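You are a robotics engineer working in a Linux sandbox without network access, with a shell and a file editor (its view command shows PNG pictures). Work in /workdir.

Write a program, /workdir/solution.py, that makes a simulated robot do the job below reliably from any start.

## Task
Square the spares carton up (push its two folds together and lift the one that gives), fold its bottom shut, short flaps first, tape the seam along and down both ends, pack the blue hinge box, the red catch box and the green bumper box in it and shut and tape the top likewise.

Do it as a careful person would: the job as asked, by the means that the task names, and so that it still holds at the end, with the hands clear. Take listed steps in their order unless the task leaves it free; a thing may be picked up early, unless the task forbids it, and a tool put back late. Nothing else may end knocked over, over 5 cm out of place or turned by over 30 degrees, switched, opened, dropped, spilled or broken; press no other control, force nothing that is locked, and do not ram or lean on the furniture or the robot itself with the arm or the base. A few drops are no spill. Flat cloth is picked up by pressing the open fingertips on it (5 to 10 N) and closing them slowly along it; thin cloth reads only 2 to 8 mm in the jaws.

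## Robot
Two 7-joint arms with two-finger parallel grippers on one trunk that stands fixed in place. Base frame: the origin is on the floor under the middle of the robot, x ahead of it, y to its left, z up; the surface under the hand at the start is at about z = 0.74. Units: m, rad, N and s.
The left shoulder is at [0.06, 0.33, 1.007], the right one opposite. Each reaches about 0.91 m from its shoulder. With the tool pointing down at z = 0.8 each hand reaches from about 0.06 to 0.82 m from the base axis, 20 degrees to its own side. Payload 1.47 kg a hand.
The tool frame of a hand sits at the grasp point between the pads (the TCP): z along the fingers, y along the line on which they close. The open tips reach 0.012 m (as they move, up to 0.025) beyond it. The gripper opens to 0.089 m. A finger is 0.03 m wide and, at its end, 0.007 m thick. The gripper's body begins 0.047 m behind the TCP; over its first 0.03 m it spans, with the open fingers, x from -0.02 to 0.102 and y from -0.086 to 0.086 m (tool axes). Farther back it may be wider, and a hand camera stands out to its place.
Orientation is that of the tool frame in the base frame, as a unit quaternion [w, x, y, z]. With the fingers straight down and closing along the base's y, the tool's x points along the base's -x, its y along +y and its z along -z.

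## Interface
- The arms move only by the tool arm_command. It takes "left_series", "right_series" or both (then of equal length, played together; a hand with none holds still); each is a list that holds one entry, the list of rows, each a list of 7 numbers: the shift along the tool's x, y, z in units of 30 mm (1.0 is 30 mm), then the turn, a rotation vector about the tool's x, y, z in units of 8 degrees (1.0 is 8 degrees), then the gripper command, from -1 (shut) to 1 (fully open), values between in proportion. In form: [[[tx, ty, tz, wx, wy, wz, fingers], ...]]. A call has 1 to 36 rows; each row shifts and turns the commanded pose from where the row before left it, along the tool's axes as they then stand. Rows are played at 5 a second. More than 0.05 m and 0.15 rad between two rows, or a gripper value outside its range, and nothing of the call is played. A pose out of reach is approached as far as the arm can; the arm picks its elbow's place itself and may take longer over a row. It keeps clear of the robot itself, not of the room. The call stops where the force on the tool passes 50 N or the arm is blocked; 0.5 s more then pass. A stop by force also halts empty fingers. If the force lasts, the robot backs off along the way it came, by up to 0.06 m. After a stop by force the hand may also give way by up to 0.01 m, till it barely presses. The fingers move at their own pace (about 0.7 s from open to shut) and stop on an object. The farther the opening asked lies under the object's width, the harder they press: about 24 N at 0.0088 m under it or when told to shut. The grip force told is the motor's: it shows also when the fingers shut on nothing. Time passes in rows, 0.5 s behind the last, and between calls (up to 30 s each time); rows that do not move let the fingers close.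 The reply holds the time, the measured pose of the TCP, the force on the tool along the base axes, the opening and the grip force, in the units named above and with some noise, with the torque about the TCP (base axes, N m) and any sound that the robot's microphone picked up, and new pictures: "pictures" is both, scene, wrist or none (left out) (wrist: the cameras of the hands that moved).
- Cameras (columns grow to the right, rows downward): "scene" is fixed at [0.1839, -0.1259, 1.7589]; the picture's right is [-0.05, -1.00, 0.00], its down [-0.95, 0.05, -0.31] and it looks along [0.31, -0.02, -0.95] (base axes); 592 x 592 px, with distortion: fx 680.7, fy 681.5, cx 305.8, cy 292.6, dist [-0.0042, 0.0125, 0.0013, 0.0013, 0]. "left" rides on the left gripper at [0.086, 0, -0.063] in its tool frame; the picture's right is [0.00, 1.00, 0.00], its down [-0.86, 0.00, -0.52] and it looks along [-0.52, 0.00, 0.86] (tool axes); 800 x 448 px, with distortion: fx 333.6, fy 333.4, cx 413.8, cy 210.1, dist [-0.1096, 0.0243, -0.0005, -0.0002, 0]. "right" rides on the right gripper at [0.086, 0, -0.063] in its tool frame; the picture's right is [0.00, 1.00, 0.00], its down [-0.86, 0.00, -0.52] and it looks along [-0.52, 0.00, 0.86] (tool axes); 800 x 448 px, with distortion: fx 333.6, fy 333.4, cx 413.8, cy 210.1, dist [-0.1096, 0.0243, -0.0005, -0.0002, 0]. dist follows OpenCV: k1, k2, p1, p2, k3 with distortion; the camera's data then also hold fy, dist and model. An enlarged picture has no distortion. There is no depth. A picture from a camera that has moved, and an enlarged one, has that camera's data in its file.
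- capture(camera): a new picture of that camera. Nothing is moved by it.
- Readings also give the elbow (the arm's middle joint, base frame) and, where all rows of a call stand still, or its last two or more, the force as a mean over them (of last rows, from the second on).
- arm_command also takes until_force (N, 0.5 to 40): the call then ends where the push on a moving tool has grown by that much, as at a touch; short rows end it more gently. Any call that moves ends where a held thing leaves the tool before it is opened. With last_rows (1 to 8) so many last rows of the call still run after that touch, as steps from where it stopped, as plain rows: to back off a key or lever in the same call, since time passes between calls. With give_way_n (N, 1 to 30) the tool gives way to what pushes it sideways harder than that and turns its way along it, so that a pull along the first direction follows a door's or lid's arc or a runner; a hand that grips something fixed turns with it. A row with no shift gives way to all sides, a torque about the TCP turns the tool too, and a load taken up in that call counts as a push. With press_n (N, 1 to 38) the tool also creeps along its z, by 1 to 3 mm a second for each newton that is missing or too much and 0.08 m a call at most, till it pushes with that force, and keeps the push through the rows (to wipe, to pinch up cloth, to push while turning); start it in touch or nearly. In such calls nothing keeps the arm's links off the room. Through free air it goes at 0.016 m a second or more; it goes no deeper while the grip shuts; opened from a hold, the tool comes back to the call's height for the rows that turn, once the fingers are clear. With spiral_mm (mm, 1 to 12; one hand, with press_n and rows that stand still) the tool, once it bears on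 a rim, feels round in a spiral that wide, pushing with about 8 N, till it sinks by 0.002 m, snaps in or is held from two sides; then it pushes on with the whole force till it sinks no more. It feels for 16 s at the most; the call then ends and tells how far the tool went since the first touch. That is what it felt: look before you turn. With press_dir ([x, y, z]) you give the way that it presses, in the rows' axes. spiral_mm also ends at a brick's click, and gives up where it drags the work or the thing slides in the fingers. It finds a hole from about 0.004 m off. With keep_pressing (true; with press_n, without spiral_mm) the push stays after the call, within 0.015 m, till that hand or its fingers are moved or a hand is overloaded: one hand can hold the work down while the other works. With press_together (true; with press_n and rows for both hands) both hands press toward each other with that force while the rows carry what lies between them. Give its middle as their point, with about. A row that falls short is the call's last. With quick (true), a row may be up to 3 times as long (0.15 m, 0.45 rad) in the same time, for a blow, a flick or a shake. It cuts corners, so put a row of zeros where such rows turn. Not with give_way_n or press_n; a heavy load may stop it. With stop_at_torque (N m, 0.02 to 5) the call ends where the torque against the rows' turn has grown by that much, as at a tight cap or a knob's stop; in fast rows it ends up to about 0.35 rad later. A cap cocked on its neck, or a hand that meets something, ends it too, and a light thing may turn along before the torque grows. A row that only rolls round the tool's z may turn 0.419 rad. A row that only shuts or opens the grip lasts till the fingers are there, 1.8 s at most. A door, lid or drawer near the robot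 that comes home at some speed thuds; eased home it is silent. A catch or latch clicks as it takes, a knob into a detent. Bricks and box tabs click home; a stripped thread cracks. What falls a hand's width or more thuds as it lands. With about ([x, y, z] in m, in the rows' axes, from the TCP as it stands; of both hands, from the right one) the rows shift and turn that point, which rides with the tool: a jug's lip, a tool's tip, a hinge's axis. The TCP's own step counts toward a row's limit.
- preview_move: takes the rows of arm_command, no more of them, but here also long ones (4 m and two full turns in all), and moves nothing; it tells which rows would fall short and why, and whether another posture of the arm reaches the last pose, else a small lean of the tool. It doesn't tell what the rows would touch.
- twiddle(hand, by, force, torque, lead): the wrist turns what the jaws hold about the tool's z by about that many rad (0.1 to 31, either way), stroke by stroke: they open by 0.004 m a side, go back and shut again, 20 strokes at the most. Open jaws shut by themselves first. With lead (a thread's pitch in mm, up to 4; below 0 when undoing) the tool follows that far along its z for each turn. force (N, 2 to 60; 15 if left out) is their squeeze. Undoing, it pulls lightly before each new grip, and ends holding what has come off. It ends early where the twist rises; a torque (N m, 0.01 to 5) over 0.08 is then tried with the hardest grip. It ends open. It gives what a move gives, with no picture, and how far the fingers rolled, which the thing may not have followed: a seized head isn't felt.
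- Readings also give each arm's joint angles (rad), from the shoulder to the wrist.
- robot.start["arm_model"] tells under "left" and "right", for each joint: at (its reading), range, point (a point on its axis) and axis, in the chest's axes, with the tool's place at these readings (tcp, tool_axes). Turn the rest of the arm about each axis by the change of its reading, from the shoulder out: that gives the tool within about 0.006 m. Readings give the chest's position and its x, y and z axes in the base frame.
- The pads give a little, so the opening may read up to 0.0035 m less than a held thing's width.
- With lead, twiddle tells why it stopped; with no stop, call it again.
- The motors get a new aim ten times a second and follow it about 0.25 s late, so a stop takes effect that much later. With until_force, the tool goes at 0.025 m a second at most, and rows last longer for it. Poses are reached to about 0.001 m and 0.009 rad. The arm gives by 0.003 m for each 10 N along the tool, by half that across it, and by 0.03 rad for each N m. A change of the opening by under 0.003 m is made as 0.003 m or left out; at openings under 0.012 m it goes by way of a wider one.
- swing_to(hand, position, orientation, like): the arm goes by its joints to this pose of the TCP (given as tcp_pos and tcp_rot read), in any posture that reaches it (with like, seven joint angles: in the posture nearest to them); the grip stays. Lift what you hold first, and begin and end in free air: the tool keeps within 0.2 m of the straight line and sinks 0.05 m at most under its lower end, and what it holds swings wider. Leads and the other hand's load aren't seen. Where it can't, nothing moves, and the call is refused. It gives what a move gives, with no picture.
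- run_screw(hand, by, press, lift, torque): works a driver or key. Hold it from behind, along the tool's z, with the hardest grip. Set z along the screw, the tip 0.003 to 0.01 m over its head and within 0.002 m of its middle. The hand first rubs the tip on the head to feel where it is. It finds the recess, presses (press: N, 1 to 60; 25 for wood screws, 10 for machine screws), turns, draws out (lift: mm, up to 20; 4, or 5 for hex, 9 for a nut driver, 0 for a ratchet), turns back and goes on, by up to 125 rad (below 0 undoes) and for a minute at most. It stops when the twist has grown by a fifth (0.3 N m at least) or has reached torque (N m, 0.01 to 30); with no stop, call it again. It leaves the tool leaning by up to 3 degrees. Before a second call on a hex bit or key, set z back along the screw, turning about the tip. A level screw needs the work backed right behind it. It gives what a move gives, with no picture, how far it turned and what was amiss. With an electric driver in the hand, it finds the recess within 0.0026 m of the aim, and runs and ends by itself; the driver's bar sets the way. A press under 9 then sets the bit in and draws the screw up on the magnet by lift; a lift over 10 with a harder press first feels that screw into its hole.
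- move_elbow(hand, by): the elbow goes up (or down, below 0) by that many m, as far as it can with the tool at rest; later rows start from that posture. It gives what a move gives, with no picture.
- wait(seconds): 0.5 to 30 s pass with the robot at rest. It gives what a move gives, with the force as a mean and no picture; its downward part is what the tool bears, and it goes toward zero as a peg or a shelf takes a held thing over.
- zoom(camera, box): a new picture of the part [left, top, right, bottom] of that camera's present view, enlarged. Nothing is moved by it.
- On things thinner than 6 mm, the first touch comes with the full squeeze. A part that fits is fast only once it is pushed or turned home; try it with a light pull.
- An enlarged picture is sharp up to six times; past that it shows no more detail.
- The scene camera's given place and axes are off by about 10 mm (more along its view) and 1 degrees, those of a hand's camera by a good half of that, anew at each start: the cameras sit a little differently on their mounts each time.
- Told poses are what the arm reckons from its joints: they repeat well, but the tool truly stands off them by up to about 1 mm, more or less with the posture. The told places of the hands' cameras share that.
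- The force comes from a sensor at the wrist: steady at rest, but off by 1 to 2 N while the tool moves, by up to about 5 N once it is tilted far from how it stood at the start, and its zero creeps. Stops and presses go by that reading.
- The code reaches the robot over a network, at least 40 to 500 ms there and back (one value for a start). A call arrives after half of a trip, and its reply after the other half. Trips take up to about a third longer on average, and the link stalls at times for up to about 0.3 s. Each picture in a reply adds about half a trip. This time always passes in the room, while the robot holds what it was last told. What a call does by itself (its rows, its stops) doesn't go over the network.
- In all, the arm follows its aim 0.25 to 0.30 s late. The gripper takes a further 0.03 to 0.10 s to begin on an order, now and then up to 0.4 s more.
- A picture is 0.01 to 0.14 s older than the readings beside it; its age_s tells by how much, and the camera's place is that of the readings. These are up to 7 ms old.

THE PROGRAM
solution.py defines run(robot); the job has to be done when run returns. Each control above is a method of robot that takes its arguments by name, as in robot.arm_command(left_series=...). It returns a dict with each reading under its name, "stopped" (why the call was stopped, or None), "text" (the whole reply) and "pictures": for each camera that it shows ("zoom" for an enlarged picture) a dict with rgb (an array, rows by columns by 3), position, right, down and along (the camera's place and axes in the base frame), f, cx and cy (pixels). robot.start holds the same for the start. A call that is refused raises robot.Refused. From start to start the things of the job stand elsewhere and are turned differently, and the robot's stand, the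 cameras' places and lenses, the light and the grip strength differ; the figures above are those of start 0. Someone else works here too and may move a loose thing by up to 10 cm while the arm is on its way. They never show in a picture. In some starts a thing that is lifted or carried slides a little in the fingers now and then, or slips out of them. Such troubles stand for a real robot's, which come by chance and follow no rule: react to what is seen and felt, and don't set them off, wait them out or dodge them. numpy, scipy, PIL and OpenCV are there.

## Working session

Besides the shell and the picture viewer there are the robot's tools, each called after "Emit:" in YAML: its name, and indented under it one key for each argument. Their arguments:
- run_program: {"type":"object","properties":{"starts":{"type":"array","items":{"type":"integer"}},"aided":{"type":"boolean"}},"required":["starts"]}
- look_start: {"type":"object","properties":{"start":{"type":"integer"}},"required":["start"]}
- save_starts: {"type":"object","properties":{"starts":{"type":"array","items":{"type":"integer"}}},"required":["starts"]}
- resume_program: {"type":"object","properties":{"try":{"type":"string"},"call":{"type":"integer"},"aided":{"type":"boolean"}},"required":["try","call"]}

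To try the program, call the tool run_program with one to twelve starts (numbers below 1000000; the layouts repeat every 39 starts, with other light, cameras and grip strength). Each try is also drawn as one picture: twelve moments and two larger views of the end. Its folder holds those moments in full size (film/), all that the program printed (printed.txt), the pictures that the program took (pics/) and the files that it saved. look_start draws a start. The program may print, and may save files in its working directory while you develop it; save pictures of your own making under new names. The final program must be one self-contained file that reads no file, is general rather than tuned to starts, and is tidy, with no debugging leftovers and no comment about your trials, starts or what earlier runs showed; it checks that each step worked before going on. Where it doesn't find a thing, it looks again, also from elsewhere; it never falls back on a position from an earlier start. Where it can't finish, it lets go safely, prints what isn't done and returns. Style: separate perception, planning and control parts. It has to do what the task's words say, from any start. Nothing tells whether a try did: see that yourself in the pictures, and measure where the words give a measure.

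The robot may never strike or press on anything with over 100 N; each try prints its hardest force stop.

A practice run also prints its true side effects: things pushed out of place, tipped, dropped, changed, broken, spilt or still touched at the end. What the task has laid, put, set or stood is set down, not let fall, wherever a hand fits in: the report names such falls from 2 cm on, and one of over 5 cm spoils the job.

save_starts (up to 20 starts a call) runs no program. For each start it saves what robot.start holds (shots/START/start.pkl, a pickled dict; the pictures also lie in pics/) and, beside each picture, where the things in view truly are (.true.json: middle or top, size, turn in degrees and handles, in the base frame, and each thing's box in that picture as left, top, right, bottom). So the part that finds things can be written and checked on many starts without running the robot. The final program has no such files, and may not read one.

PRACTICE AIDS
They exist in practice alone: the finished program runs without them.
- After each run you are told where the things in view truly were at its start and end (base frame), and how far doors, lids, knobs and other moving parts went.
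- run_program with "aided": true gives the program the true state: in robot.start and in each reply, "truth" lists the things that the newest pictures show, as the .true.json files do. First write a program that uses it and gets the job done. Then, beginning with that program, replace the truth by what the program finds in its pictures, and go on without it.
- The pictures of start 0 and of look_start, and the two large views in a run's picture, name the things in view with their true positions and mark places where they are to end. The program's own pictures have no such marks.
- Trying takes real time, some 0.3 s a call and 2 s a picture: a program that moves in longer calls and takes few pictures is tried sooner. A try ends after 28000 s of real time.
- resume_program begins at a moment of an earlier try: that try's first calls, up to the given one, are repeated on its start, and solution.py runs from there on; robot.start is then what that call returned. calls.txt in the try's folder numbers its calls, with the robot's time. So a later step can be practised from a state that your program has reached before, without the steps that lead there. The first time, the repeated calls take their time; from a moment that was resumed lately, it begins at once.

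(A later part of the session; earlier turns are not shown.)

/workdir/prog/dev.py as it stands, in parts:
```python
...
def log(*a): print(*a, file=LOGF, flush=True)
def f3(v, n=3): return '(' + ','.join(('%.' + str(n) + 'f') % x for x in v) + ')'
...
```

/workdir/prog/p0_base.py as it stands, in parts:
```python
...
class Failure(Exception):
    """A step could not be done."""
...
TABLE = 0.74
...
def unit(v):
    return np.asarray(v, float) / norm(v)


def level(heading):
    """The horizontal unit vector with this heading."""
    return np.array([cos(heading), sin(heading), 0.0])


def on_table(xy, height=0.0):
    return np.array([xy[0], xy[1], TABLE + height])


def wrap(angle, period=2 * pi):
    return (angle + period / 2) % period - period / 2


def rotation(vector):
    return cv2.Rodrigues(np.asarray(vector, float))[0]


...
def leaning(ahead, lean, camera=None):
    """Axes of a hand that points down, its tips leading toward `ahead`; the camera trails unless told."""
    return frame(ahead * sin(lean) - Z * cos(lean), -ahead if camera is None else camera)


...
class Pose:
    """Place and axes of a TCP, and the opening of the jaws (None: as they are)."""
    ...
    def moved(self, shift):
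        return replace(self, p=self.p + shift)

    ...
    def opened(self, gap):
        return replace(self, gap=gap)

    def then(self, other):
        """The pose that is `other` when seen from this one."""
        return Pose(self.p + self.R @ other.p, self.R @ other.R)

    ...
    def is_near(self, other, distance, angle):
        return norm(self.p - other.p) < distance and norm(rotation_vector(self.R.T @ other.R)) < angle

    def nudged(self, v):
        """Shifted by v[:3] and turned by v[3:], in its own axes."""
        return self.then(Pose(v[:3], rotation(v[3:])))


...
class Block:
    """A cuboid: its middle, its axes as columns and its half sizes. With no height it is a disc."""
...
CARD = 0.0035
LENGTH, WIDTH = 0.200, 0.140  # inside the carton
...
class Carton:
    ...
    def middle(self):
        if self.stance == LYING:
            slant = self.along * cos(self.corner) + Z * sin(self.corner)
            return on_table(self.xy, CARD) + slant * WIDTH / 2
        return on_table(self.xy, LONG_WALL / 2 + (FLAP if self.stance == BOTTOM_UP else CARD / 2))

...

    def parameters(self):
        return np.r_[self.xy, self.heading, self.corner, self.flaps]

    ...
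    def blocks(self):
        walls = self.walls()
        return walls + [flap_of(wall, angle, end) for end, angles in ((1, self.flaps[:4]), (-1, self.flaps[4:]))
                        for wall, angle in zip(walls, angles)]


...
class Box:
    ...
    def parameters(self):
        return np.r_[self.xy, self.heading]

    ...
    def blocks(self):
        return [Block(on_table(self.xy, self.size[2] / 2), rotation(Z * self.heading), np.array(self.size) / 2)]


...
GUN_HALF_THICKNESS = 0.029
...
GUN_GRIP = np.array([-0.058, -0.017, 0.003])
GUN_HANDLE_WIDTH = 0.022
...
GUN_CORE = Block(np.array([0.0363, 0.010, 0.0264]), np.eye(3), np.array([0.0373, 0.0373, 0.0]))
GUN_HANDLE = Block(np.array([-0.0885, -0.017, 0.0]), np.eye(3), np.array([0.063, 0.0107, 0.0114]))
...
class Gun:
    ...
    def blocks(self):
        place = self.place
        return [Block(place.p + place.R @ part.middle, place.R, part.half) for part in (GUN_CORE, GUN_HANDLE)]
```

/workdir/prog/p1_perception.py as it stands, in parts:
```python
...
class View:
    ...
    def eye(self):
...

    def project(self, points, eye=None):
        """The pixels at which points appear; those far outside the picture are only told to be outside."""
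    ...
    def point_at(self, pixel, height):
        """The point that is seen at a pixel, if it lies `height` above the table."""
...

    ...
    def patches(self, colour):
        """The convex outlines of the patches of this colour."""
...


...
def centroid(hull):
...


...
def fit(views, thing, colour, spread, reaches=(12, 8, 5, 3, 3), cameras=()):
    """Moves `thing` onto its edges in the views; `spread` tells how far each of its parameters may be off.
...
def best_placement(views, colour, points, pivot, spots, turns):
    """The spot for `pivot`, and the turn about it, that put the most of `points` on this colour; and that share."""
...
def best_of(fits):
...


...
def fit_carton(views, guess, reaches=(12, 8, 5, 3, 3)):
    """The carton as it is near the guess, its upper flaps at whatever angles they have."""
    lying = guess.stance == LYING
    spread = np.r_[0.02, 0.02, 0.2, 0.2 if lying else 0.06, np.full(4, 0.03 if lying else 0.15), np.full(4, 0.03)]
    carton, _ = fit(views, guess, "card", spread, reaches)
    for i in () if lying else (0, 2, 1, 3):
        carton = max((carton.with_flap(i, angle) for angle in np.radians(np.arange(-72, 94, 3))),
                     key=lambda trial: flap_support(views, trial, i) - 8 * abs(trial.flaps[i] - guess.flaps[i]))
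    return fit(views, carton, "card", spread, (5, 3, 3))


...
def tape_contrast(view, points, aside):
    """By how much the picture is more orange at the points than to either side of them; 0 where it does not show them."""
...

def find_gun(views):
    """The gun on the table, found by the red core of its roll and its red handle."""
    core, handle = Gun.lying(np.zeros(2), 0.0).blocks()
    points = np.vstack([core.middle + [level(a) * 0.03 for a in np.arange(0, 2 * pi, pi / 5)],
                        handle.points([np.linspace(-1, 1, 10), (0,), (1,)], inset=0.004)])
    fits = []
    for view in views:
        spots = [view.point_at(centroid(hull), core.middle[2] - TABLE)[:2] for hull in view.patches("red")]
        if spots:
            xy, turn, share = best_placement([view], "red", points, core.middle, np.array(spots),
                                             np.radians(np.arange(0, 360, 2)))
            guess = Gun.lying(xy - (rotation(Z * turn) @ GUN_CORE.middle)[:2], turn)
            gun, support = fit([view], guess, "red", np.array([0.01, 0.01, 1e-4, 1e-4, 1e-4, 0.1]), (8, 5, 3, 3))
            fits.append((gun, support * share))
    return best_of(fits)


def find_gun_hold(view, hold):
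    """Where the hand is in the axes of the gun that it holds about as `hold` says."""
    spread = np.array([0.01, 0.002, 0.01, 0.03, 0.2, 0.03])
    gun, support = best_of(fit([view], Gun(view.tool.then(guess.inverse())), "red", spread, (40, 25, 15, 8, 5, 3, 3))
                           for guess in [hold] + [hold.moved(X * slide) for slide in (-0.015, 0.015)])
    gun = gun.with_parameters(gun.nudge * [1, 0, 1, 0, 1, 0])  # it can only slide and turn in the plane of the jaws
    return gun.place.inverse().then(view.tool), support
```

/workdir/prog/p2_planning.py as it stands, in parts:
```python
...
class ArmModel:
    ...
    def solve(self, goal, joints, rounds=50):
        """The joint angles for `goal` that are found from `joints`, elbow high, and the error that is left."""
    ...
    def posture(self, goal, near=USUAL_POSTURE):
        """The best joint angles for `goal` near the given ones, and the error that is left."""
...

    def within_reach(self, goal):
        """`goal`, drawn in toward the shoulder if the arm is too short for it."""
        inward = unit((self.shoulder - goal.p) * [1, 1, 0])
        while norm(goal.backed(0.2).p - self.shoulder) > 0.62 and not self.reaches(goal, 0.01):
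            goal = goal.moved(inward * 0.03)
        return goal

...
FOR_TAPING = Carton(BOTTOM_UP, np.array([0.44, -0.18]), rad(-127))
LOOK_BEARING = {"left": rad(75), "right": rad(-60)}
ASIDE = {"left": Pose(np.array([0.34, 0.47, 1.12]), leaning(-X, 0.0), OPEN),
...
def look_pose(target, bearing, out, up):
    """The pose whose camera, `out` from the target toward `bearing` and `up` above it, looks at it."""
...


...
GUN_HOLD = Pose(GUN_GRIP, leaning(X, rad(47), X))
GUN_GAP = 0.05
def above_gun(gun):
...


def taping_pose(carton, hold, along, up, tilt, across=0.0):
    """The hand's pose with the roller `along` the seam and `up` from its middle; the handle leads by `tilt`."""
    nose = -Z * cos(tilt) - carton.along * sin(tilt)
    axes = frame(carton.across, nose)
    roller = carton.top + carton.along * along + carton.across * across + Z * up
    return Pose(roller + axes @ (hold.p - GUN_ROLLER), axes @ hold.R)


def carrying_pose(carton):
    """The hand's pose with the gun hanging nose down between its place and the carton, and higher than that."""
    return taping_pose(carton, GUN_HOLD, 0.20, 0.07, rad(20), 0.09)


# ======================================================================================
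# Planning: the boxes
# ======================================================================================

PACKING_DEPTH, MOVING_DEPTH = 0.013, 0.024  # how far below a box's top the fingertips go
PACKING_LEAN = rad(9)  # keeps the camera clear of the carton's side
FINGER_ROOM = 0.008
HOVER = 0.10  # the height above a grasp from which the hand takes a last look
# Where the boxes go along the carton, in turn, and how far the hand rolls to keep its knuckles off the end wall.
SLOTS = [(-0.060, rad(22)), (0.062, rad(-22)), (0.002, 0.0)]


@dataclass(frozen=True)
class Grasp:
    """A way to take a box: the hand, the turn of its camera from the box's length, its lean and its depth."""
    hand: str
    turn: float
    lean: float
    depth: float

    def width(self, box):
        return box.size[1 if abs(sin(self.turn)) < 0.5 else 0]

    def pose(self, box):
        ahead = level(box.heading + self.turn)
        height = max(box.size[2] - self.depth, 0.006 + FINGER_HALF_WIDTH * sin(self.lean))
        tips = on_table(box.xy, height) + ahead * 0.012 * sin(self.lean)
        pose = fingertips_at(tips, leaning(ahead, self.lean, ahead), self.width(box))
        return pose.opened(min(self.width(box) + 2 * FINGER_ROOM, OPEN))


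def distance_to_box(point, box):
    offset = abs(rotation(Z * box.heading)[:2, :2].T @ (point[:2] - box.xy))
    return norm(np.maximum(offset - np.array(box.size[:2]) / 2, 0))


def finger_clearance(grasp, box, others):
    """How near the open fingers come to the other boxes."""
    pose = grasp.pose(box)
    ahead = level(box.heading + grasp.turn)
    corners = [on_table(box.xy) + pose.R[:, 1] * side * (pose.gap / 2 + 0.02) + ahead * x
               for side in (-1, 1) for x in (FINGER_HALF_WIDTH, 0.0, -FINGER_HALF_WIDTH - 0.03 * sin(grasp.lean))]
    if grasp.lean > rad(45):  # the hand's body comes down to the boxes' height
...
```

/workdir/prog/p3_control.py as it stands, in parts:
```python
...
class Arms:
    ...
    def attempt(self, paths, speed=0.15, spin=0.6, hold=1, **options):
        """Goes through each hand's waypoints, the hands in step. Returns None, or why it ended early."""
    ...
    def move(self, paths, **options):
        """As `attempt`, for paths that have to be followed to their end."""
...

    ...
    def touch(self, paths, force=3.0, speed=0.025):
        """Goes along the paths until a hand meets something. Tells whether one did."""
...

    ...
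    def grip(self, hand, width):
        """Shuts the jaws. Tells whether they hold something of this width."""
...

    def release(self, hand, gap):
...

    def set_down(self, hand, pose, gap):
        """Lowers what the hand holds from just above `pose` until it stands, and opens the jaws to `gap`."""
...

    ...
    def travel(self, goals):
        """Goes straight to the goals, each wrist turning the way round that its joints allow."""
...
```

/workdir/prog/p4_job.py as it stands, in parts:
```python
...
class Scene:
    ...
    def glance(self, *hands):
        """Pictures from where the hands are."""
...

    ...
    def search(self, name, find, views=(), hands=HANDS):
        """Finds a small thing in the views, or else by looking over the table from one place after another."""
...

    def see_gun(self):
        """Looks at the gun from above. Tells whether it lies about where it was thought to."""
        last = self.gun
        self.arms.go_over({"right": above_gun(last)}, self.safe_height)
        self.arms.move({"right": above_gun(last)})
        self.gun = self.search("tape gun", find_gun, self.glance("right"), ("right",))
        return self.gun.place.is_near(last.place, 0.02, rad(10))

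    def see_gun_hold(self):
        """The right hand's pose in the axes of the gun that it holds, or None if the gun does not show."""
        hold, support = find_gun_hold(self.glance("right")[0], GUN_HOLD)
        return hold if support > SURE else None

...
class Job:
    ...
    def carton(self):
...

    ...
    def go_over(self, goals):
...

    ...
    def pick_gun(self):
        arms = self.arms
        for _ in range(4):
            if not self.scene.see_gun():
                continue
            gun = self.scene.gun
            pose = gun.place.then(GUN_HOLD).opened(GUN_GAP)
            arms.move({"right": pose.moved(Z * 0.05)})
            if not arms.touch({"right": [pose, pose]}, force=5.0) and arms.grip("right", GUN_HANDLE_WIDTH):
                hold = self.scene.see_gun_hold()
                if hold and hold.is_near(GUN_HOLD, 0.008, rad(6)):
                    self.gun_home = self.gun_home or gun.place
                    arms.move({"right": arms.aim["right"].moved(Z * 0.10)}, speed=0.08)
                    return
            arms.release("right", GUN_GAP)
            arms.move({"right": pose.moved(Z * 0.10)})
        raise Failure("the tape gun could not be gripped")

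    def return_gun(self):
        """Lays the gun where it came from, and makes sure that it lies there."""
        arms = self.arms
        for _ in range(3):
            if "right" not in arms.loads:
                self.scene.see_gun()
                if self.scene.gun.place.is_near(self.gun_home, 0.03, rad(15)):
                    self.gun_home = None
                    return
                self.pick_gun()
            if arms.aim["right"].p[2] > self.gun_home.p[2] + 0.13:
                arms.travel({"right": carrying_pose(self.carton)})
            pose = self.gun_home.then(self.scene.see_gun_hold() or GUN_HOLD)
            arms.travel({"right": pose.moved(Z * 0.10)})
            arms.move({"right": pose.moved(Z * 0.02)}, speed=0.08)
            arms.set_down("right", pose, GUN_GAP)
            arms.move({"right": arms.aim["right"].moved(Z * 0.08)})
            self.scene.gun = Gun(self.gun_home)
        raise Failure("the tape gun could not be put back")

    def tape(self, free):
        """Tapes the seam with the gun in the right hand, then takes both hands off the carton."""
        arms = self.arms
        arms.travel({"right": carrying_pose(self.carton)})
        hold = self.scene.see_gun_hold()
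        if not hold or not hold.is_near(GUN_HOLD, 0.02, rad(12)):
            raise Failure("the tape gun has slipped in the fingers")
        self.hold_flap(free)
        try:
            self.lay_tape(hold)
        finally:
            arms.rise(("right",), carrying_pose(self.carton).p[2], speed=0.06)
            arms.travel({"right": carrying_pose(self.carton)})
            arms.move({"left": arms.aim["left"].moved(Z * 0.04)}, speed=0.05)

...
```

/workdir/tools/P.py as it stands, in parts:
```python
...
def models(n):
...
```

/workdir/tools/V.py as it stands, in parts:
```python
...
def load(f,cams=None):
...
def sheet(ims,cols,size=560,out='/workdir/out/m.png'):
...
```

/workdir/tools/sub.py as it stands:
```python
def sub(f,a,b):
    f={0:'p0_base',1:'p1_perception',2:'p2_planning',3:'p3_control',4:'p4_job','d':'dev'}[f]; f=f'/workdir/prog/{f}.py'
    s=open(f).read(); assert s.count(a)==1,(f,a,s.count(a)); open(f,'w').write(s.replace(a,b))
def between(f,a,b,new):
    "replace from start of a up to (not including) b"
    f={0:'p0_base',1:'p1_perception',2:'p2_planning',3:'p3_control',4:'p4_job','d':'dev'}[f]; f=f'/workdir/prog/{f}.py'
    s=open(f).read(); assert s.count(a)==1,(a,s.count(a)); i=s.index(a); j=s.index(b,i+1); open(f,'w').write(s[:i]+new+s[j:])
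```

```bash
cd /workdir; cat > tools/ls.sh <<'E'
#!/bin/bash
# summary of a run: steps with time, perception results, oddities
d=$(ls -d runs/${1:-}* | tail -1)
awk '/^\[/{t=$2} /^--|^====|>>|!!!!|FAILED|REFUSED/{print t, $0; next} /!!|swing_to/{ if ($0 !~ /heard: (rip|snap)/ && $0 !~ /hand\): touch/) print }' $d/log.txt | grep -v -E "${2:-^$}" | sed -E 's/Grasp\(hand=.(l|r)[a-z]*., turn=([-0-9.]{1,4})[0-9]*, lean=([0-9.]{4})[0-9]*, depth=[0-9.]*\)/\1 t\2 l\3/; s/np.float64\(([-0-9.]{1,5})[0-9]*\)/\1/g' | cut -c1-190
E
chmod +x tools/ls.sh; tools/ls.sh 061
```

```text
 ==== step 0 finding the things @0
[1] 5s swing_to |l F(0.2,-0.1,0.0) lq(0.11,-0.17,0.21,1.98,-0.17,0.82,0.41) el(0.06,0.32,1.30)
[3] 10s swing_to |r F(0.1,-0.2,0.1) rq(0.02,-0.26,-0.02,2.08,0.00,0.78,-0.00) el(0.04,-0.33,1.30)
25s   >> find_flat_carton[6] lying (0.6197,-0.0574) h-98.1 a2.1 (-0,0,-0,0,-0,-0,0,-0) s=0.93 ERR (-0.9,2.6) h0.3 a-0.2 true(0,-0,0,0) 15.5s
25s   >> find_gun[6] gun (0.6119,-0.4075,0.7690) h13.8 s=0.94 ERR (3.9,1.5,0.0) r(0.0,-0.0,0.8) 0.8s
25s   >> find_box[6] blue (0.5594,0.1034) h19.3 s=0.74 ERR (3.4,-0.6) h0.3 0.6s
25s   >> find_box[6] red (0.8630,0.1797) h127.6 s=0.73 ERR (2.0,4.7) h-0.4 0.4s
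25s   >> find_box[6] green (0.7040,0.1041) h21.8 s=0.66 ERR (3.0,1.1) h-0.2 0.5s
25s ==== step 1 squaring the carton @12
25s -- square_carton @12
25s -- park_boxes @12
25s -- park_box blue @12
25s -- pick_box blue Grasp(hand='left', turn=0.0, lean=0.174, depth=0.024) @12
57s   >> find_box_again[1] blue (0.5583,0.1020) h19.2 s=0.79 ERR (2.3,-2.0) h0.2 0.0s
65s   >> find_box_again[1] blue (0.5568,0.1060) h24.3 s=0.15 ERR (12.8,-60.0) h0.3 0.0s
65s   >> find_box[1] blue (0.5458,0.1652) h24.3 s=0.73 ERR (1.8,-0.8) h0.3 0.5s
65s -- park_box blue @21
65s -- pick_box blue Grasp(hand='left', turn=0.0, lean=0.174, depth=0.024) @21
72s   >> find_box_again[1] blue (0.5460,0.1650) h24.1 s=0.77 ERR (2.0,-1.0) h0.1 0.0s
77s   >> find_box_again[1] blue (0.5457,0.1643) h25.0 s=0.66 ERR (1.7,-1.7) h1.0 0.0s
81s -- put_box left pose (0.5383,0.3097,0.7737) z(0.171,0.030,-0.985) @30
94s   >> find_box_again[1] blue (0.5401,0.3082) h10.5 s=0.80 ERR (2.1,-0.8) h0.5 0.0s
94s -- park_box green @37
94s -- pick_box green Grasp(hand='left', turn=0.0, lean=0.174, depth=0.024) @37
102s   >> find_box_again[1] green (0.7038,0.1027) h22.0 s=0.85 ERR (2.8,-0.3) h-0.0 0.0s
106s   >> find_box_again[1] green (0.7041,0.1021) h22.6 s=0.62 ERR (3.1,-0.9) h0.6 0.0s
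110s -- put_box left pose (0.6880,0.3096,0.7721) z(0.171,0.030,-0.985) @46
124s   >> find_box_again[1] green (0.6894,0.3083) h9.7 s=0.84 ERR (2.4,-0.7) h-0.3 0.0s
124s -- slide_carton lying (0.5250,-0.0300) h-109.0 a2.0 (0,0,0,0,0,0,0,0) @53
148s   >> find_carton[2] lying (0.5307,-0.0333) h-106.3 a2.0 (-1,0,-0,-1,-1,0,1,1) s=0.94 ERR (-1.9,2.5) h0.4 a-0.3 true(0,0,0,0) 0.3s
148s -- park_boxes @67
148s -- park_boxes @67
148s -- park_box red @67
148s -- pick_box red Grasp(hand='left', turn=3.141, lean=0.907, depth=0.024) @67
176s   >> find_box_again[1] red (0.8616,0.1745) h129.9 s=0.74 ERR (0.6,-0.5) h1.9 0.0s
181s   >> find_box_again[1] red (0.8604,0.1742) h128.8 s=0.70 ERR (-0.6,-0.8) h0.8 0.0s
185s -- put_box left pose (0.4117,0.2685,0.7722) z(0.776,0.137,-0.616) @76
202s   >> find_box_again[1] red (0.4216,0.2678) h-170.7 s=0.96 ERR (0.6,-2.2) h-0.7 0.0s
202s -- lift_fold @83
250s   >> find_carton[2] lying (0.5295,-0.0347) h-106.4 a25.1 (-1,0,-1,-2,-1,0,1,1) s=0.88 ERR (-1.4,2.5) h0.2 a-0.2 true(0,-0,0,0) 0.4s
250s -- park_boxes @107
250s -- bend_past_square @107
289s   >> find_carton[2] lying (0.5303,-0.0340) h-106.5 a87.5 (-1,-2,0,-1,-1,-0,1,0) s=0.93 ERR (-0.8,2.5) h0.2 a0.3 true(0,-0,0,0) 0.4s
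289s ==== step 2 shutting and taping the bottom @122
289s -- seal bottom up @122
289s -- bring_carton bottom up @122
289s -- carry bottom up (0.4400,-0.1800) h-127.0 a90.0 (-1,-0,1,0,-1,-2,0,-1) [-1.18682389  0.38397244] @122
326s   >> find_carton[2] bottom up (0.4450,-0.1777) h-125.3 a88.0 (-1,-1,1,-0,0,-2,1,1) s=0.83 ERR (-2.9,2.8) h0.7 a-0.6 true(0,0,0,0) 3.3s
326s -- fold_short_flaps @135
369s   >> find_carton[2] bottom up (0.4514,-0.1694) h-125.6 a87.3 (-1,78,1,82,0,-0,2,-0) s=0.82 ERR (-1.5,3.3) h0.7 a0.1 true(0,97,0,82) 2.7s
369s -- fold_short_flaps @144
410s   >> find_carton[2] bottom up (0.4518,-0.1672) h-125.8 a87.3 (-0,97,1,93,0,-1,1,0) s=0.88 ERR (-1.8,2.9) h0.6 a0.1 true(0,98,0,93) 3.3s
410s -- fold_long_flaps @153
454s   >> find_carton[1] bottom up (0.4549,-0.1714) h-125.9 a87.6 (87,85,55,85,0,-0,3,0) s=0.80 ERR (-1.2,2.4) h0.5 a0.0 true(90,97,53,90) 1.8s
454s -- pick_gun @170
463s   >> find_gun[1] gun (0.6099,-0.4040,0.7690) h9.7 s=0.63 ERR (1.9,5.0,0.0) r(0.0,-0.0,-3.3) 0.2s
471s   >> find_gun_hold[1] pose (-0.0585,-0.0170,0.0036) z(0.732,-0.000,-0.682) s=0.94 ERR (-3.7,1.1,-0.6) r(-0.0,0.0,0.0) 0.2s
474s -- tape @178
482s   >> find_gun_hold[1] pose (-0.0583,-0.0170,0.0024) z(0.747,-0.000,-0.665) s=0.91 ERR (0.3,0.9,0.7) r(-0.0,-0.5,0.0) 0.1s
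484s -- lay_tape pose (-0.0583,-0.0170,0.0024) z(0.747,-0.000,-0.665) @181
548s -- return_gun @212
550s   >> find_gun_hold[1] pose (-0.0588,-0.0170,0.0023) z(0.749,-0.000,-0.662) s=0.92 ERR (-0.1,0.2,0.6) r(0.0,-0.3,0.0) 0.2s
573s   >> find_gun[1] gun (0.6120,-0.4021,0.7690) h9.5 s=0.93 ERR (4.0,1.9,0.0) r(0.0,-0.0,0.5) 0.2s
581s   >> find_carton[2] bottom up (0.4527,-0.1700) h-125.8 a87.2 (88,90,87,93,1,0,1,0) s=0.69 ERR (-1.6,3.0) h0.8 a-0.2 true(90,97,90,90) 3.4s
589s   >> find_tape[3] [1. 1. 1.] 0.1s
589s ==== step 3 turning the carton over @229
589s -- bring_carton upright @229
589s -- carry lying (0.5000,-0.0600) h-102.0 a90.0 (1,0,1,0,88,90,87,93) [ 0.34906585 -1.22173048] @229
623s   >> find_carton[2] lying (0.5040,-0.0563) h-103.0 a87.5 (1,-2,0,-1,89,90,88,93) s=0.85 ERR (-0.8,2.6) h0.0 a0.1 true(1,-0,0,0) 0.3s
623s -- carry upright (0.5000,-0.0600) h-102.0 a90.0 (1,-2,0,-1,89,90,88,93) [ 0.78539816 -0.78539816] @242
[254] 661s swing_to |l F(0.3,-0.4,-0.1) lq(0.09,0.18,0.31,1.53,0.09,1.41,1.70) el(0.16,0.30,1.29)
662s   >> find_carton[2] upright (0.5040,-0.0588) h-104.2 a92.5 (2,-0,2,-2,89,90,88,93) s=0.81 ERR (-1.2,2.8) h0.0 a0.2 true(0,-0,1,0) 3.7s
662s -- carry upright (0.4400,-0.1800) h-127.0 a90.0 (2,-0,2,-2,89,90,88,93) [0.26179939 0.26179939] @257
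698s   >> find_carton[2] upright (0.4430,-0.1762) h-128.4 a92.4 (-1,0,2,-0,89,90,88,93) s=0.81 ERR (-1.7,3.2) h0.2 a0.2 true(0,-0,1,0) 2.9s
698s ==== step 4 packing the boxes @271
698s -- pack @271
698s -- bring_carton upright @271
698s -- splay_long_flaps @271
730s   >> find_carton[2] upright (0.4561,-0.1856) h-128.9 a92.6 (-50,0,-52,0,89,91,88,93) s=0.86 ERR (-1.7,2.8) h0.1 a0.4 true(-50,-0,-52,0) 6.2s
730s -- bring_carton upright @280
730s -- park_boxes @280
742s -- pack_box blue @281
742s -- pick_box blue l t0.0 l0.15 @281
747s   >> find_box_again[1] blue (0.5401,0.3084) h10.5 s=0.84 ERR (2.1,-0.6) h0.5 0.0s
752s   >> find_box_again[1] blue (0.5406,0.3076) h9.9 s=0.69 ERR (2.6,-1.4) h-0.1 0.0s
780s   >> find_carton[1] upright (0.4548,-0.1873) h-128.7 a92.5 (-52,3,-53,1,88,91,89,93) s=0.83 ERR (0.2,2.8) h0.2 a0.2 true(-50,-0,-52,0) 1.8s
780s   >> shows_inside[1] True 0.0s
780s -- bring_carton upright @298
780s -- park_boxes @298
780s -- pack_box red @298
780s -- pick_box red l t3.14 l0.15 @298
789s   >> find_box_again[1] red (0.4235,0.2692) h-169.9 s=0.87 ERR (2.5,-0.8) h0.1 0.0s
794s   >> find_box_again[1] red (0.4227,0.2696) h-172.1 s=0.62 ERR (1.7,-0.4) h-2.1 0.0s
822s   >> find_carton[1] upright (0.4551,-0.1852) h-128.9 a91.9 (-44,0,-53,3,89,91,89,93) s=0.80 ERR (-1.7,1.6) h-0.0 a-0.6 true(-50,-0,-52,0) 1.6s
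822s   >> shows_inside[1] True 0.0s
822s -- bring_carton upright @315
822s -- park_boxes @315
822s -- spread_boxes @315
842s -- pack_box green @321
842s -- pick_box green l t0.0 l0.15 @321
849s   >> find_box_again[1] green (0.6894,0.3088) h9.7 s=0.84 ERR (2.4,-0.2) h-0.3 0.0s
854s   >> find_box_again[1] green (0.6898,0.3079) h10.7 s=0.67 ERR (2.8,-1.1) h0.7 0.1s
884s   >> find_carton[1] upright (0.4550,-0.1863) h-128.8 a92.2 (-44,1,-53,3,89,91,88,93) s=0.81 ERR (-0.6,2.4) h0.1 a0.0 true(-50,-0,-52,0) 1.3s
884s   >> shows_inside[1] True 0.0s
884s ==== step 5 shutting and taping the top @338
884s -- seal upright @338
884s -- bring_carton upright @338
884s -- fold_short_flaps @338
927s   >> find_carton[2] upright (0.4553,-0.1855) h-129.3 a92.6 (-50,84,-51,86,89,91,88,93) s=0.85 ERR (-1.7,2.1) h0.2 a0.2 true(-50,84,-52,85) 2.3s
927s -- fold_long_flaps @348
973s   >> find_carton[1] upright (0.4612,-0.1922) h-127.4 a90.8 (84,83,53,82,89,91,88,93) s=0.81 ERR (-1.5,2.3) h0.2 a-0.1 true(90,90,53,90) 1.3s
973s -- pick_gun @366
982s   >> find_gun[1] gun (0.6109,-0.4003,0.7690) h6.3 s=0.63 0.1s
989s   >> find_gun_hold[1] pose (-0.0601,-0.0170,0.0030) z(0.723,0.000,-0.691) s=0.93 ERR (-3.0,0.5,0.1) r(0.0,0.4,0.0) 0.1s
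993s -- tape @374
1000s   >> find_gun_hold[1] pose (-0.0594,-0.0170,0.0010) z(0.754,0.000,-0.657) s=0.93 ERR (-0.3,0.3,0.3) r(0.0,-0.6,-0.0) 0.1s
1004s -- lay_tape pose (-0.0594,-0.0170,0.0010) z(0.754,0.000,-0.657) @378
1067s -- return_gun @408
1069s   >> find_gun_hold[1] pose (-0.0600,-0.0170,0.0011) z(0.757,0.000,-0.654) s=0.88 ERR (0.2,0.6,0.6) r(-0.0,-0.3,-0.0) 0.1s
1093s   >> find_gun[1] gun (0.6131,-0.3989,0.7690) h8.3 s=0.73 ERR (4.1,1.1,0.0) r(0.0,-0.0,2.3) 0.1s
[422] 1104s swing_to |l F(0.4,-0.2,0.2) lq(0.31,0.29,0.37,1.41,0.03,1.41,1.97) el(0.18,0.27,1.27)
1106s   >> find_carton[2] upright (0.4612,-0.1922) h-127.3 a90.7 (86,83,86,90,89,91,88,93) s=0.68 ERR (-1.7,3.0) h0.3 a-0.1 true(90,90,90,90) 17.9s
1128s   >> find_tape[3] [1. 1. 1.] 0.1s
1128s ==== step 6 taking the hands away @427
```

View /workdir/runs/061_start66/film.png

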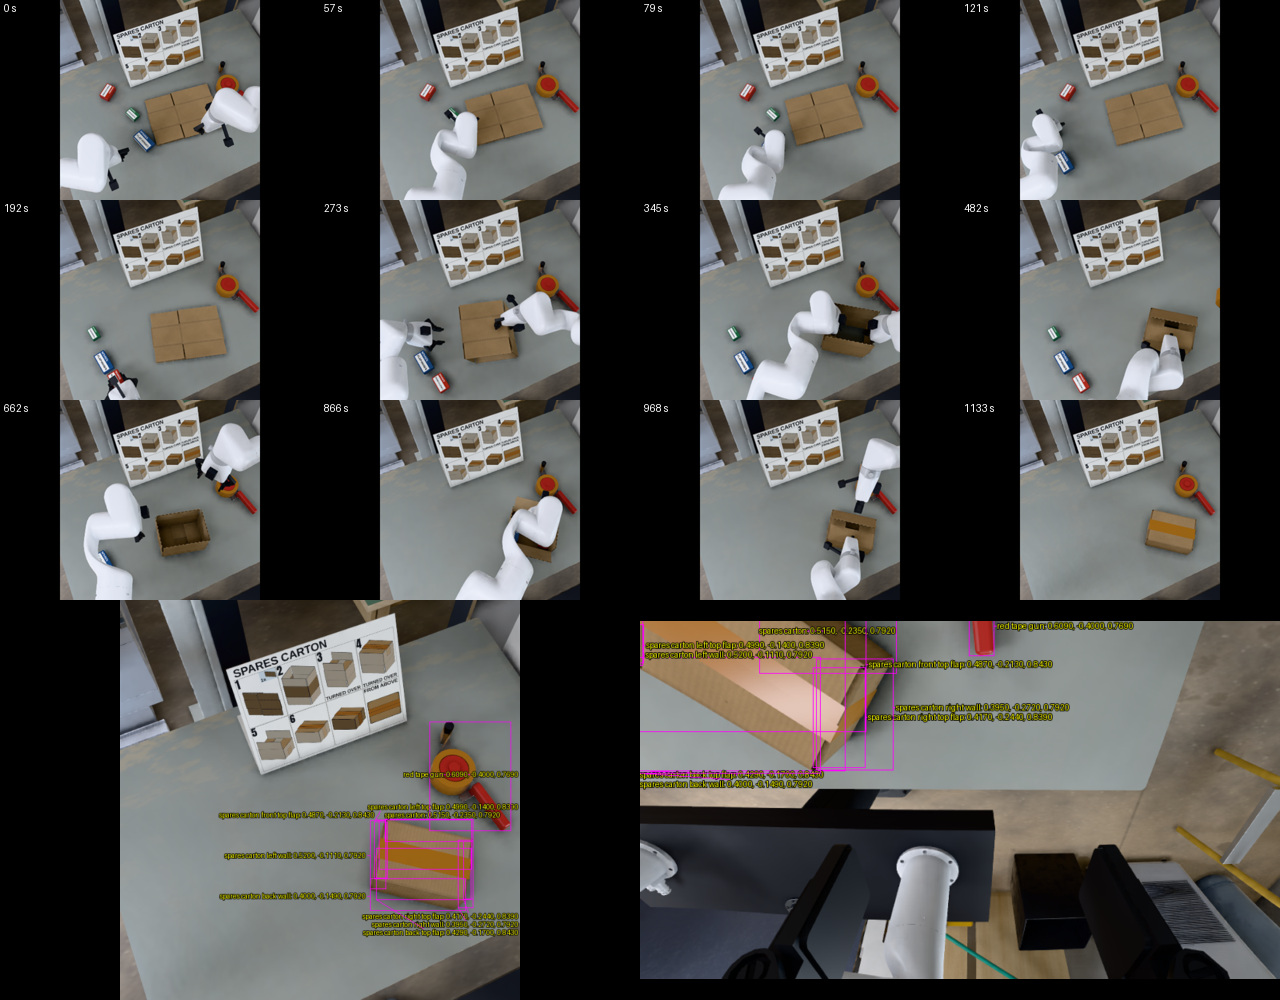

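```bash
cd /workdir; sed -n '/^-- fold_short_flaps @135/,/^-- pick_gun @170/p' runs/061*/log.txt | cut -c1-200; grep -A12 'fold_short' runs/056*/log.txt runs/053*/log.txt | cut -c1-200 | head -40
```

```text
-- fold_short_flaps @135
[136] 334s x12 |l F(0.3,0.1,0.2) |r F(0.1,-0.1,0.2)
[137] 338s x17 |l F(0.2,-0.1,0.1) |r F(0.3,-0.2,0.2)
[138] 344s x26 |l F(2.5,-0.2,1.8) e(3,-0,0) |r F(-2.4,0.1,2.5) e(-2,1,2)
[139] 360s wait
[140] 363s x9 |l F(0.5,-0.2,-0.1) |r F(0.0,-0.2,0.0)
[141] 365s x3 |l F(0.6,-0.4,0.1) |r F(0.2,-0.3,0.1)
[142] 369s x14 |l F(0.7,0.0,0.0) |r F(0.2,-0.1,0.3)
  >> find_carton[2] bottom up (0.4514,-0.1694) h-125.6 a87.3 (-1,78,1,82,0,-0,2,-0) s=0.82 ERR (-1.5,3.3) h0.7 a0.1 true(0,97,0,82) 2.7s
-- fold_short_flaps @144
[145] 377s x12 |l F(0.4,-0.1,0.1) |r F(0.2,-0.1,0.0)
[146] 382s x18 |l F(0.7,-0.3,0.2) |r F(-0.1,-0.3,0.0)
[147] 385s x13 |l F(2.5,0.2,1.7) |r F(-0.8,0.4,1.5)
[148] 401s wait
[149] 404s x9 |l F(0.5,-0.4,-0.3) e(-1,-0,1) |r F(-0.1,-0.2,-0.2)
[150] 406s x3 |l F(0.3,-0.3,0.3) |r F(0.1,-0.4,0.2) e(2,1,1)
[151] 410s x14 |l F(0.5,-0.3,-0.1) |r F(-0.1,-0.2,0.1)
  >> find_carton[2] bottom up (0.4518,-0.1672) h-125.8 a87.3 (-0,97,1,93,0,-1,1,0) s=0.88 ERR (-1.8,2.9) h0.6 a0.1 true(0,98,0,93) 3.3s
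-- fold_long_flaps @153
[154] 420s x17 |l F(0.8,-0.1,-0.1) |r F(-0.3,-0.3,-0.1)
[155] 421s x3 |l F(0.7,0.1,-0.1) |r F(-0.1,-0.6,0.0)
[156] 425s x14 |l F(0.6,0.0,-0.2) |r F(-0.1,-0.4,0.0)
[157] 430s x21 |l F(0.2,-6.4,3.1) e(2,-2,1) |r F(0.6,5.2,4.5) e(1,5,2)
[158] 433s x8 |l F(0.5,-3.6,5.0) e(2,-1,4) |r F(1.1,3.0,5.4) e(1,3,2)
[159] 434s x2 |l F(0.6,-3.2,4.8) |r F(2.8,2.0,10.1) e(0,3,4)
[160] 435s x2 |l F(0.5,-2.8,4.7) |r F(4.1,1.7,13.4) e(0,3,5)
[161] 440s x16 |l F(-0.7,-4.7,6.3) e(0,-1,3) |r F(3.5,3.0,12.9)
[162] 441s x2 |l F(-1.1,-3.5,9.1) e(0,-0,5) |r F(3.4,3.0,12.7)
[163] 442s x2 |l F(-1.6,-4.4,11.4) e(0,-0,7) |r F(3.3,3.3,12.5)
[164] 443s x2 |l F(-2.3,-4.9,15.5) e(0,0,9) r(0.8,0.1,0.2) |r F(3.1,3.4,12.6)
[165] 446s x7 |l F(-1.3,-1.6,13.3) |r F(-0.0,-0.3,0.1)
[166] 447s x2 |l F(-1.0,-1.8,18.5) e(1,3,13) r(1.2,-0.0,0.3)
[167] 448s x2 |l F(-0.9,-0.1,18.2) e(1,4,13) r(1.3,-0.1,0.3)
[168] 449s x2 |l F(-1.4,-1.1,18.6) |r F(-0.1,0.1,-0.2)
[169] 454s x17 |l F(-0.8,-0.7,18.1) |r F(-0.1,-0.1,0.0)
  >> find_carton[1] bottom up (0.4549,-0.1714) h-125.9 a87.6 (87,85,55,85,0,-0,3,0) s=0.80 ERR (-1.2,2.4) h0.5 a0.0 true(90,97,53,90) 1.8s
-- pick_gun @170
runs/056_start29/log.txt:-- fold_short_flaps @187
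runs/056_start29/log.txt-[188] 428s x17 |l F(0.4,-0.1,-0.1) |r F(-0.2,0.3,0.5)
runs/056_start29/log.txt-[189] 432s swing_to |r F(-0.7,0.4,0.4) rq(-0.01,-0.84,-0.07,2.55,0.26,1.24,2.08) el(-0.12,-0.33,1.24)
runs/056_start29/log.txt-[190] 433s x2 |r F(-0.3,0.2,0.6)
runs/056_start29/log.txt-[191] 437s x17 |l F(0.2,-0.2,-0.1) |r F(-0.3,0.8,0.6)
runs/056_start29/log.txt-[192] 443s x26 |l F(1.7,-0.1,2.6) e(3,0,3) |r F(-1.8,0.9,2.9) e(-1,-0,2)
runs/056_start29/log.txt-[193] 459s wait
runs/056_start29/log.txt-[194] 461s x9 |l F(0.3,-0.2,-0.3) |r F(-0.3,0.5,0.5)
runs/056_start29/log.txt-[195] 463s x3 |l F(0.2,-0.1,-0.2) |r F(-0.1,0.2,0.2)
runs/056_start29/log.txt-[196] 466s x12 |l F(0.6,-0.4,-0.3) |r F(-0.3,0.5,-0.1)
runs/056_start29/log.txt-  >> find_carton[2] bottom up (0.4403,-0.1765) h-127.0 a89.1 (-1,90,1,88,1,-0,2,-0) s=0.87 ERR (0.7,-1.0) h0.1 a0.3 true(0,91,0,88) 2.6s
runs/056_start29/log.txt--- fold_long_flaps @198
runs/056_start29/log.txt-[199] 475s x20 |l F(0.3,-0.1,-0.1) |r F(-0.5,0.5,0.2)
--
runs/053_start3/log.txt:-- fold_short_flaps @110
runs/053_start3/log.txt-[111] 258s x12 |l F(-0.3,0.0,0.8) |r F(-0.6,-0.2,-0.5)
runs/053_start3/log.txt-[112] 262s x17 |l F(-0.3,0.3,0.9) |r F(-0.6,-0.5,-0.5)
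runs/053_start3/log.txt-[113] 268s x26 |l F(0.8,0.1,3.6) e(3,0,2) |r F(-3.0,0.1,2.1)
runs/053_start3/log.txt-[114] 283s wait
runs/053_start3/log.txt-[115] 286s x9 |l F(-0.1,0.2,0.7) |r F(-0.4,-0.3,-0.8) e(1,-1,-1)
runs/053_start3/log.txt-[116] 287s x3 |l F(-0.3,0.1,0.2) |r F(-0.6,0.1,-1.1)
runs/053_start3/log.txt-[117] 291s x14 |l F(-0.1,0.2,0.6) |r F(0.0,0.1,0.0)
runs/053_start3/log.txt-  >> find_carton[2] bottom up (0.4433,-0.1752) h-126.7 a89.1 (-0,93,1,85,1,-0,2,0) s=0.90 ERR (0.1,-0.8) h0.1 a-0.3 true(0,93,0,86) 3.9s
runs/053_start3/log.txt--- fold_long_flaps @119
runs/053_start3/log.txt-[120] 300s x17 |l F(-0.5,-0.2,1.2) |r F(1.2,-0.9,-0.6)
runs/053_start3/log.txt-[121] 302s x3 |l F(-0.7,-0.0,1.3) |r F(1.1,-1.1,-0.4)
runs/053_start3/log.txt-[122] 305s x13 |l F(-0.5,-0.3,1.1) |r F(1.1,-0.9,-0.3)
```

```bash
cd /workdir && cat > tools/tp.py <<'E'
# tape extents from the find_tape looks of a run: mm down each end, and a sheet
exec(open('/workdir/tools/V.py').read())
ims=[]
for run in sys.argv[1:]:
  for f in sorted(glob.glob(f'/workdir/runs/{run}*/looks/*find_tape*')):
    vs,m=load(f); carton=m['args'][0]; o=[]
    for outward in (-carton.along, carton.along):
        d=np.arange(0.004,0.1,0.002); pts=carton.top+outward*(LENGTH/2+CARD)-np.outer(d,Z)
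        v=max(vs,key=lambda v:unit(v.eye.p-pts[0])@outward)
        c=tape_contrast(v,pts,carton.across); o.append(''.join('#' if x>.07 else '.' for x in c))
        # rectified wall
        a,b=np.meshgrid(np.arange(-.08,.08,.0007),np.arange(-.005,.11,.0007))
        P=carton.top+outward*(LENGTH/2+CARD)+a[...,None]*carton.across-b[...,None]*Z
        px=v.project(P).astype('f4'); ims.append(cv2.remap(v.raw['rgb'][...,::-1].copy(),px[...,0],px[...,1],cv2.INTER_CUBIC))
    a,b=np.meshgrid(np.arange(-.11,.11,.00096),np.arange(-.08,.08,.00096)); P=carton.top+a[...,None]*carton.along+b[...,None]*carton.across
    v=vs[1]; px=v.project(P).astype('f4'); ims.append(cv2.remap(v.raw['rgb'][...,::-1].copy(),px[...,0],px[...,1],cv2.INTER_CUBIC))
    print(run,carton.stance,*o)
sheet([(255*(i/255.)**.75).astype('u1') for i in ims],6,232)
E
python3 tools/tp.py 060 061; python3 - <<'E'
exec(open('/workdir/tools/sub.py').read())
sub(1,"np.arange(-72, 94, 3)","np.arange(-72, 106, 3)")
E
```

```text
060 upright ################################################ ################################################
061 bottom up ################################................ ################################................
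061 upright ################################################ ################################################
```

View /workdir/out/m.png

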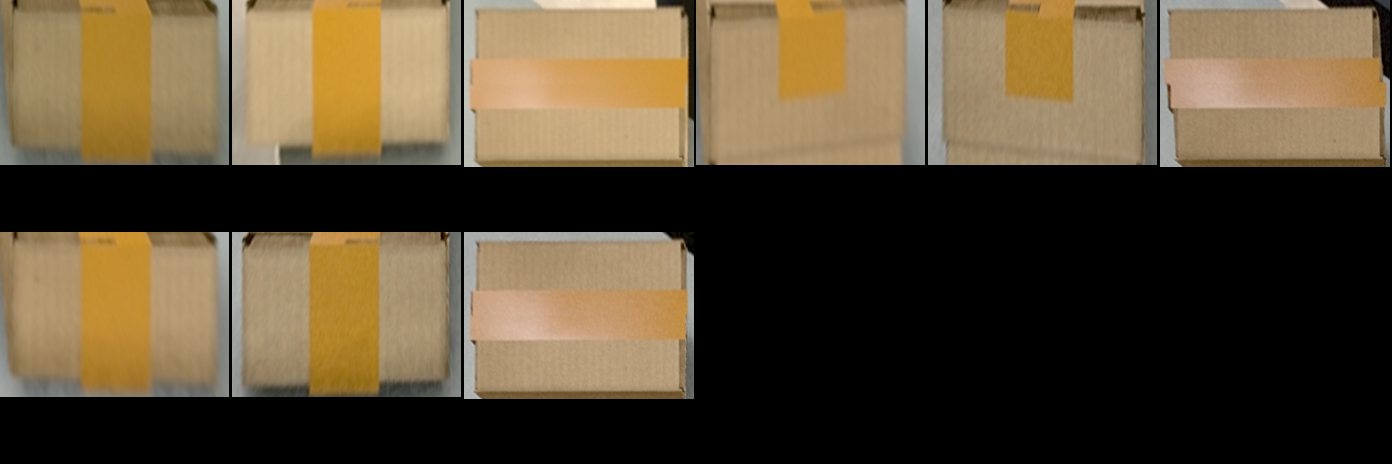

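```bash
cd /workdir && python3 - <<'E'
exec(open('/workdir/tools/sub.py').read())
between(0,'''@dataclass(frozen=True)
class Gun:''','''    def parameters(self):
        return self.nudge''','''@dataclass(frozen=True)
class Gun:
    """The tape gun, at `pose` nudged by `nudge`; `side` is -1 if it lies on its other side.

    Its blocks are its red parts: the roll's core and the handle.
    """
    pose: Pose
    side: int = 1
    nudge: np.ndarray = field(default_factory=lambda: np.zeros(6))

    @staticmethod
    def lying(xy, heading, side=1):
        return Gun(Pose(on_table(xy, GUN_HALF_THICKNESS), rotation(Z * heading) * [1, side, side]), side)

    @property
    def place(self):
        return self.pose.nudged(self.nudge)

    @property
    def xy(self):
        return self.place.p[:2]

    @property
    def heading(self):
        return math.atan2(*self.place.R[1::-1, 0])

    def is_at(self, other, distance, angle):
        return self.place.is_near(other.place, distance, angle)

''')
sub(0,'''        return [Block(place.p + place.R @ part.middle, place.R, part.half) for part in (GUN_CORE, GUN_HANDLE)]''',
'''        return [Block(place.p + place.R @ (part.middle * [1, 1, self.side]), place.R * [1, self.side, self.side], part.half)
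                for part in (GUN_CORE, GUN_HANDLE)]''')
between(1,'def find_gun(views)','def find_gun_hold','''def find_gun(views):
    """The gun on the table, on either of its sides, found by the red core of its roll and its red handle."""
    fits = []
    for view, side in itertools.product(views, (1, -1)):
        core, handle = Gun.lying(np.zeros(2), 0.0, side).blocks()
        points = np.vstack([core.middle + [level(a) * 0.03 for a in np.arange(0, 2 * pi, pi / 5)],
                            handle.points([np.linspace(-1, 1, 10), (0,), (1,)], inset=0.004)])
        spots = [view.point_at(centroid(hull), core.middle[2] - TABLE)[:2] for hull in view.patches("red")]
        if spots:
            xy, turn, share = best_placement([view], "red", points, core.middle, np.array(spots),
                                             np.radians(np.arange(0, 360, 2)))
            guess = Gun.lying(xy - (rotation(Z * turn) @ core.middle)[:2], turn, side)
            gun, support = fit([view], guess, "red", np.array([0.01, 0.01, 1e-4, 1e-4, 1e-4, 0.1]), (8, 5, 3, 3))
            fits.append((gun, support * share))
    return best_of(fits)


''')
sub(2,'''    def within_reach(self, goal):''','''    def follows(self, path):
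        """Whether the arm gets from each of the poses to the next without a change of posture."""
        joints, _ = self.posture(path[0])
        for pose in path:
            joints, error = self.solve(pose, joints)
            if error > 1e-3 or min((joints - self.low).min(), (self.high - joints).min()) < 0.15:
                return False
        return True

    def within_reach(self, goal):''')
sub(2,'''    return taping_pose(carton, GUN_HOLD, 0.20, 0.07, rad(20), 0.09)
''','''    return taping_pose(carton, GUN_HOLD, 0.20, 0.07, rad(20), 0.09)


# A place with room to turn a gun that has fallen, and how it lies there before it is turned over.
FOR_FLIPPING = Gun.lying(np.array([0.58, -0.48]), pi, -1)


def on_handle(gun, along, turn, lean):
    """The hand on the lying gun's handle; `turn` is from the nose to the way in which its tips lead."""
    ahead = level(gun.heading + turn)
    return Pose(gun.place.p + gun.place.R @ [along, GUN_GRIP[1], 0.0] + Z * GUN_GRIP[2], leaning(ahead, lean, ahead))


def gun_slide(gun, home, model):
    """The hand's waypoints for one slide of the fallen gun, toward its home or to where it is turned over."""
    turn = wrap((home if gun.side > 0 else FOR_FLIPPING).heading - gun.heading)
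    xy = home.xy if gun.side > 0 and abs(turn) < rad(45) else FOR_FLIPPING.xy
    for share, lean, way in itertools.product((1.0, 0.5, 0.25), np.radians([10, 30]), (0.0, pi)):
        stages = [gun] + [Gun.lying(xy, gun.heading + turn * share * s, gun.side) for s in np.linspace(0, 1, 9)]
        path = [on_handle(stage, GUN_HANDLE.middle[0], way, lean) for stage in stages]
        if model.follows([path[0].moved(Z * HOVER)] + path):
            return path
    raise Failure("the tape gun lies out of reach")


def gun_flip(gun):
    """The hand's waypoints for turning the gun end over end; it swivels between the pads, by its handle's end."""
    return [on_handle(gun, -0.13, pi, rad(lean)).moved(level(gun.heading) * toward_nose + Z * up)
            for toward_nose, up, lean in ((0.0, 0.0, 10), (0.02, 0.12, 10), (0.06, 0.24, 10), (0.10, 0.31, 10),
                                          (0.12, 0.32, 65), (0.14, 0.25, 60), (0.20, 0.17, 50), (0.245, 0.08, 45),
                                          (0.26, 0.003, 40))]
''')
between(4,'    def see_gun(self):','    def see_gun_hold','''    def see_gun(self, pose):
        """Looks at the gun with the right hand at `pose`. Tells whether it lies about where it was thought to."""
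        last = self.gun
        self.arms.go_over({"right": pose}, self.safe_height)
        self.arms.move({"right": pose})
        self.gun = self.search("tape gun", find_gun, self.glance("right"), ("right",))
        return self.gun.is_at(last, 0.02, rad(10))

''')
sub(4,"            if not self.scene.see_gun():\n","            if not self.scene.see_gun(above_gun(self.scene.gun)):\n")
sub(4,"self.gun_home = self.gun_home or gun.place","self.gun_home = self.gun_home or gun")
between(4,'    def return_gun(self):','    def tape(self, free)','''    def return_gun(self):
        """Lays the gun where it came from, and makes sure that it lies there."""
        arms, scene, home = self.arms, self.scene, self.gun_home
        if "right" in arms.loads:
            if arms.aim["right"].p[2] > home.place.p[2] + 0.13:
                arms.travel({"right": carrying_pose(self.carton)})
            pose = home.place.then(scene.see_gun_hold() or GUN_HOLD)
            arms.travel({"right": pose.moved(Z * 0.10)})
            arms.move({"right": pose.moved(Z * 0.02)}, speed=0.08)
            arms.set_down("right", pose, GUN_GAP)
            arms.move({"right": arms.aim["right"].moved(Z * 0.08)})
        scene.gun = home
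        for _ in range(10):
            if not scene.see_gun(gun_overview(scene.gun)):
                continue
            if scene.gun.is_at(home, 0.03, rad(15)):
                self.gun_home = None
                return
            if scene.gun.is_at(FOR_FLIPPING, 0.03, rad(15)):
                self.lead_gun(gun_flip(scene.gun))
            else:
                self.lead_gun(gun_slide(scene.gun, home, arms.models["right"]))
        raise Failure("the tape gun could not be put back")

    def lead_gun(self, path):
        """Grips the handle of the fallen gun at the start of the path, and lets go of it at its end."""
        arms, start = self.arms, path[0].opened(GUN_GAP)
        self.go_over({"right": start})
        arms.touch({"right": [start, start]}, force=5.0)
        if arms.aim["right"].is_near(start, 0.01, 0.1) and arms.grip("right", GUN_HANDLE_WIDTH):
            arms.attempt({"right": path}, speed=0.08, spin=0.5)
        arms.release("right", GUN_GAP)

''')
sub(2,'''def taping_pose(''','''def gun_overview(gun):
    """A pose from which the right camera sees the whole gun."""
    return look_pose(on_table(np.clip(gun.xy, [0.42, -0.55], [0.7, -0.1])), 0.0, 0.0, 0.36)


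def taping_pose(''')
sub(2,"HOVER = 0.10  # the height above a grasp from which the hand takes a last look\n","")
sub(2,'''LOOK_BEARING = {''','''HOVER = 0.10  # the height above a grasp from which the hand takes a last look
LOOK_BEARING = {''')
sub('d',"""f"gun {f3(t.place.p,4)} h{math.degrees(math.atan2(t.place.R[1,0],t.place.R[0,0])):.1f}\"""","""f"gun {f3(t.place.p,4)} h{math.degrees(t.heading):.1f}" + (' FLIPPED' if t.side < 0 else '')""")
E
grep -n "def look_pose" -A5 prog/p2_planning.py; grep -n "Gun(" prog/*.py; cat tools/P.py
```

```text
112:def look_pose(target, bearing, out, up):
113-    """The pose whose camera, `out` from the target toward `bearing` and `up` above it, looks at it."""
114-    axes = leaning(-level(bearing), math.atan2(out, up) - CAMERA_PITCH)
115-    return Pose(target + level(bearing) * out + Z * up - axes @ CAMERA_PLACE, axes, OPEN)
116-
117-
prog/p0_base.py:276:        return Gun(Pose(on_table(xy, GUN_HALF_THICKNESS), rotation(Z * heading) * [1, side, side]), side)
prog/p1_perception.py:396:    gun, support = best_of(fit([view], Gun(view.tool.then(guess.inverse())), "red", spread, (40, 25, 15, 8, 5, 3, 3))
import glob,pickle,numpy as np,json
exec(''.join(open(f).read() for f in sorted(glob.glob('/workdir/prog/p[0-9]*.py'))))
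def start(n): return pickle.load(open(f'/workdir/shots/{n}/start.pkl','rb'))
def models(n):
    s=start(n); return {h:ArmModel(s,h) for h in HANDS}
def margin(m,pose,near=None):
    "largest outward shift that is still reached, joint leeway, joints"
    best=-99
    for lw in (0.08,0.06,0.04,0.03,0.02,0.01,0,-0.01,-0.02,-0.04):
        w=pose.p-pose.R[:,2]*0.25
        j,e=m.posture(pose.moved(unit(w-m.shoulder)*lw),*([] if near is None else [near]))
        if e<1e-3: best=lw; break
    j,e=m.posture(pose,*([] if near is None else [near]))
    return best,round(min((j-m.low).min(),(m.high-j).min()),2),np.round(j,2)
```

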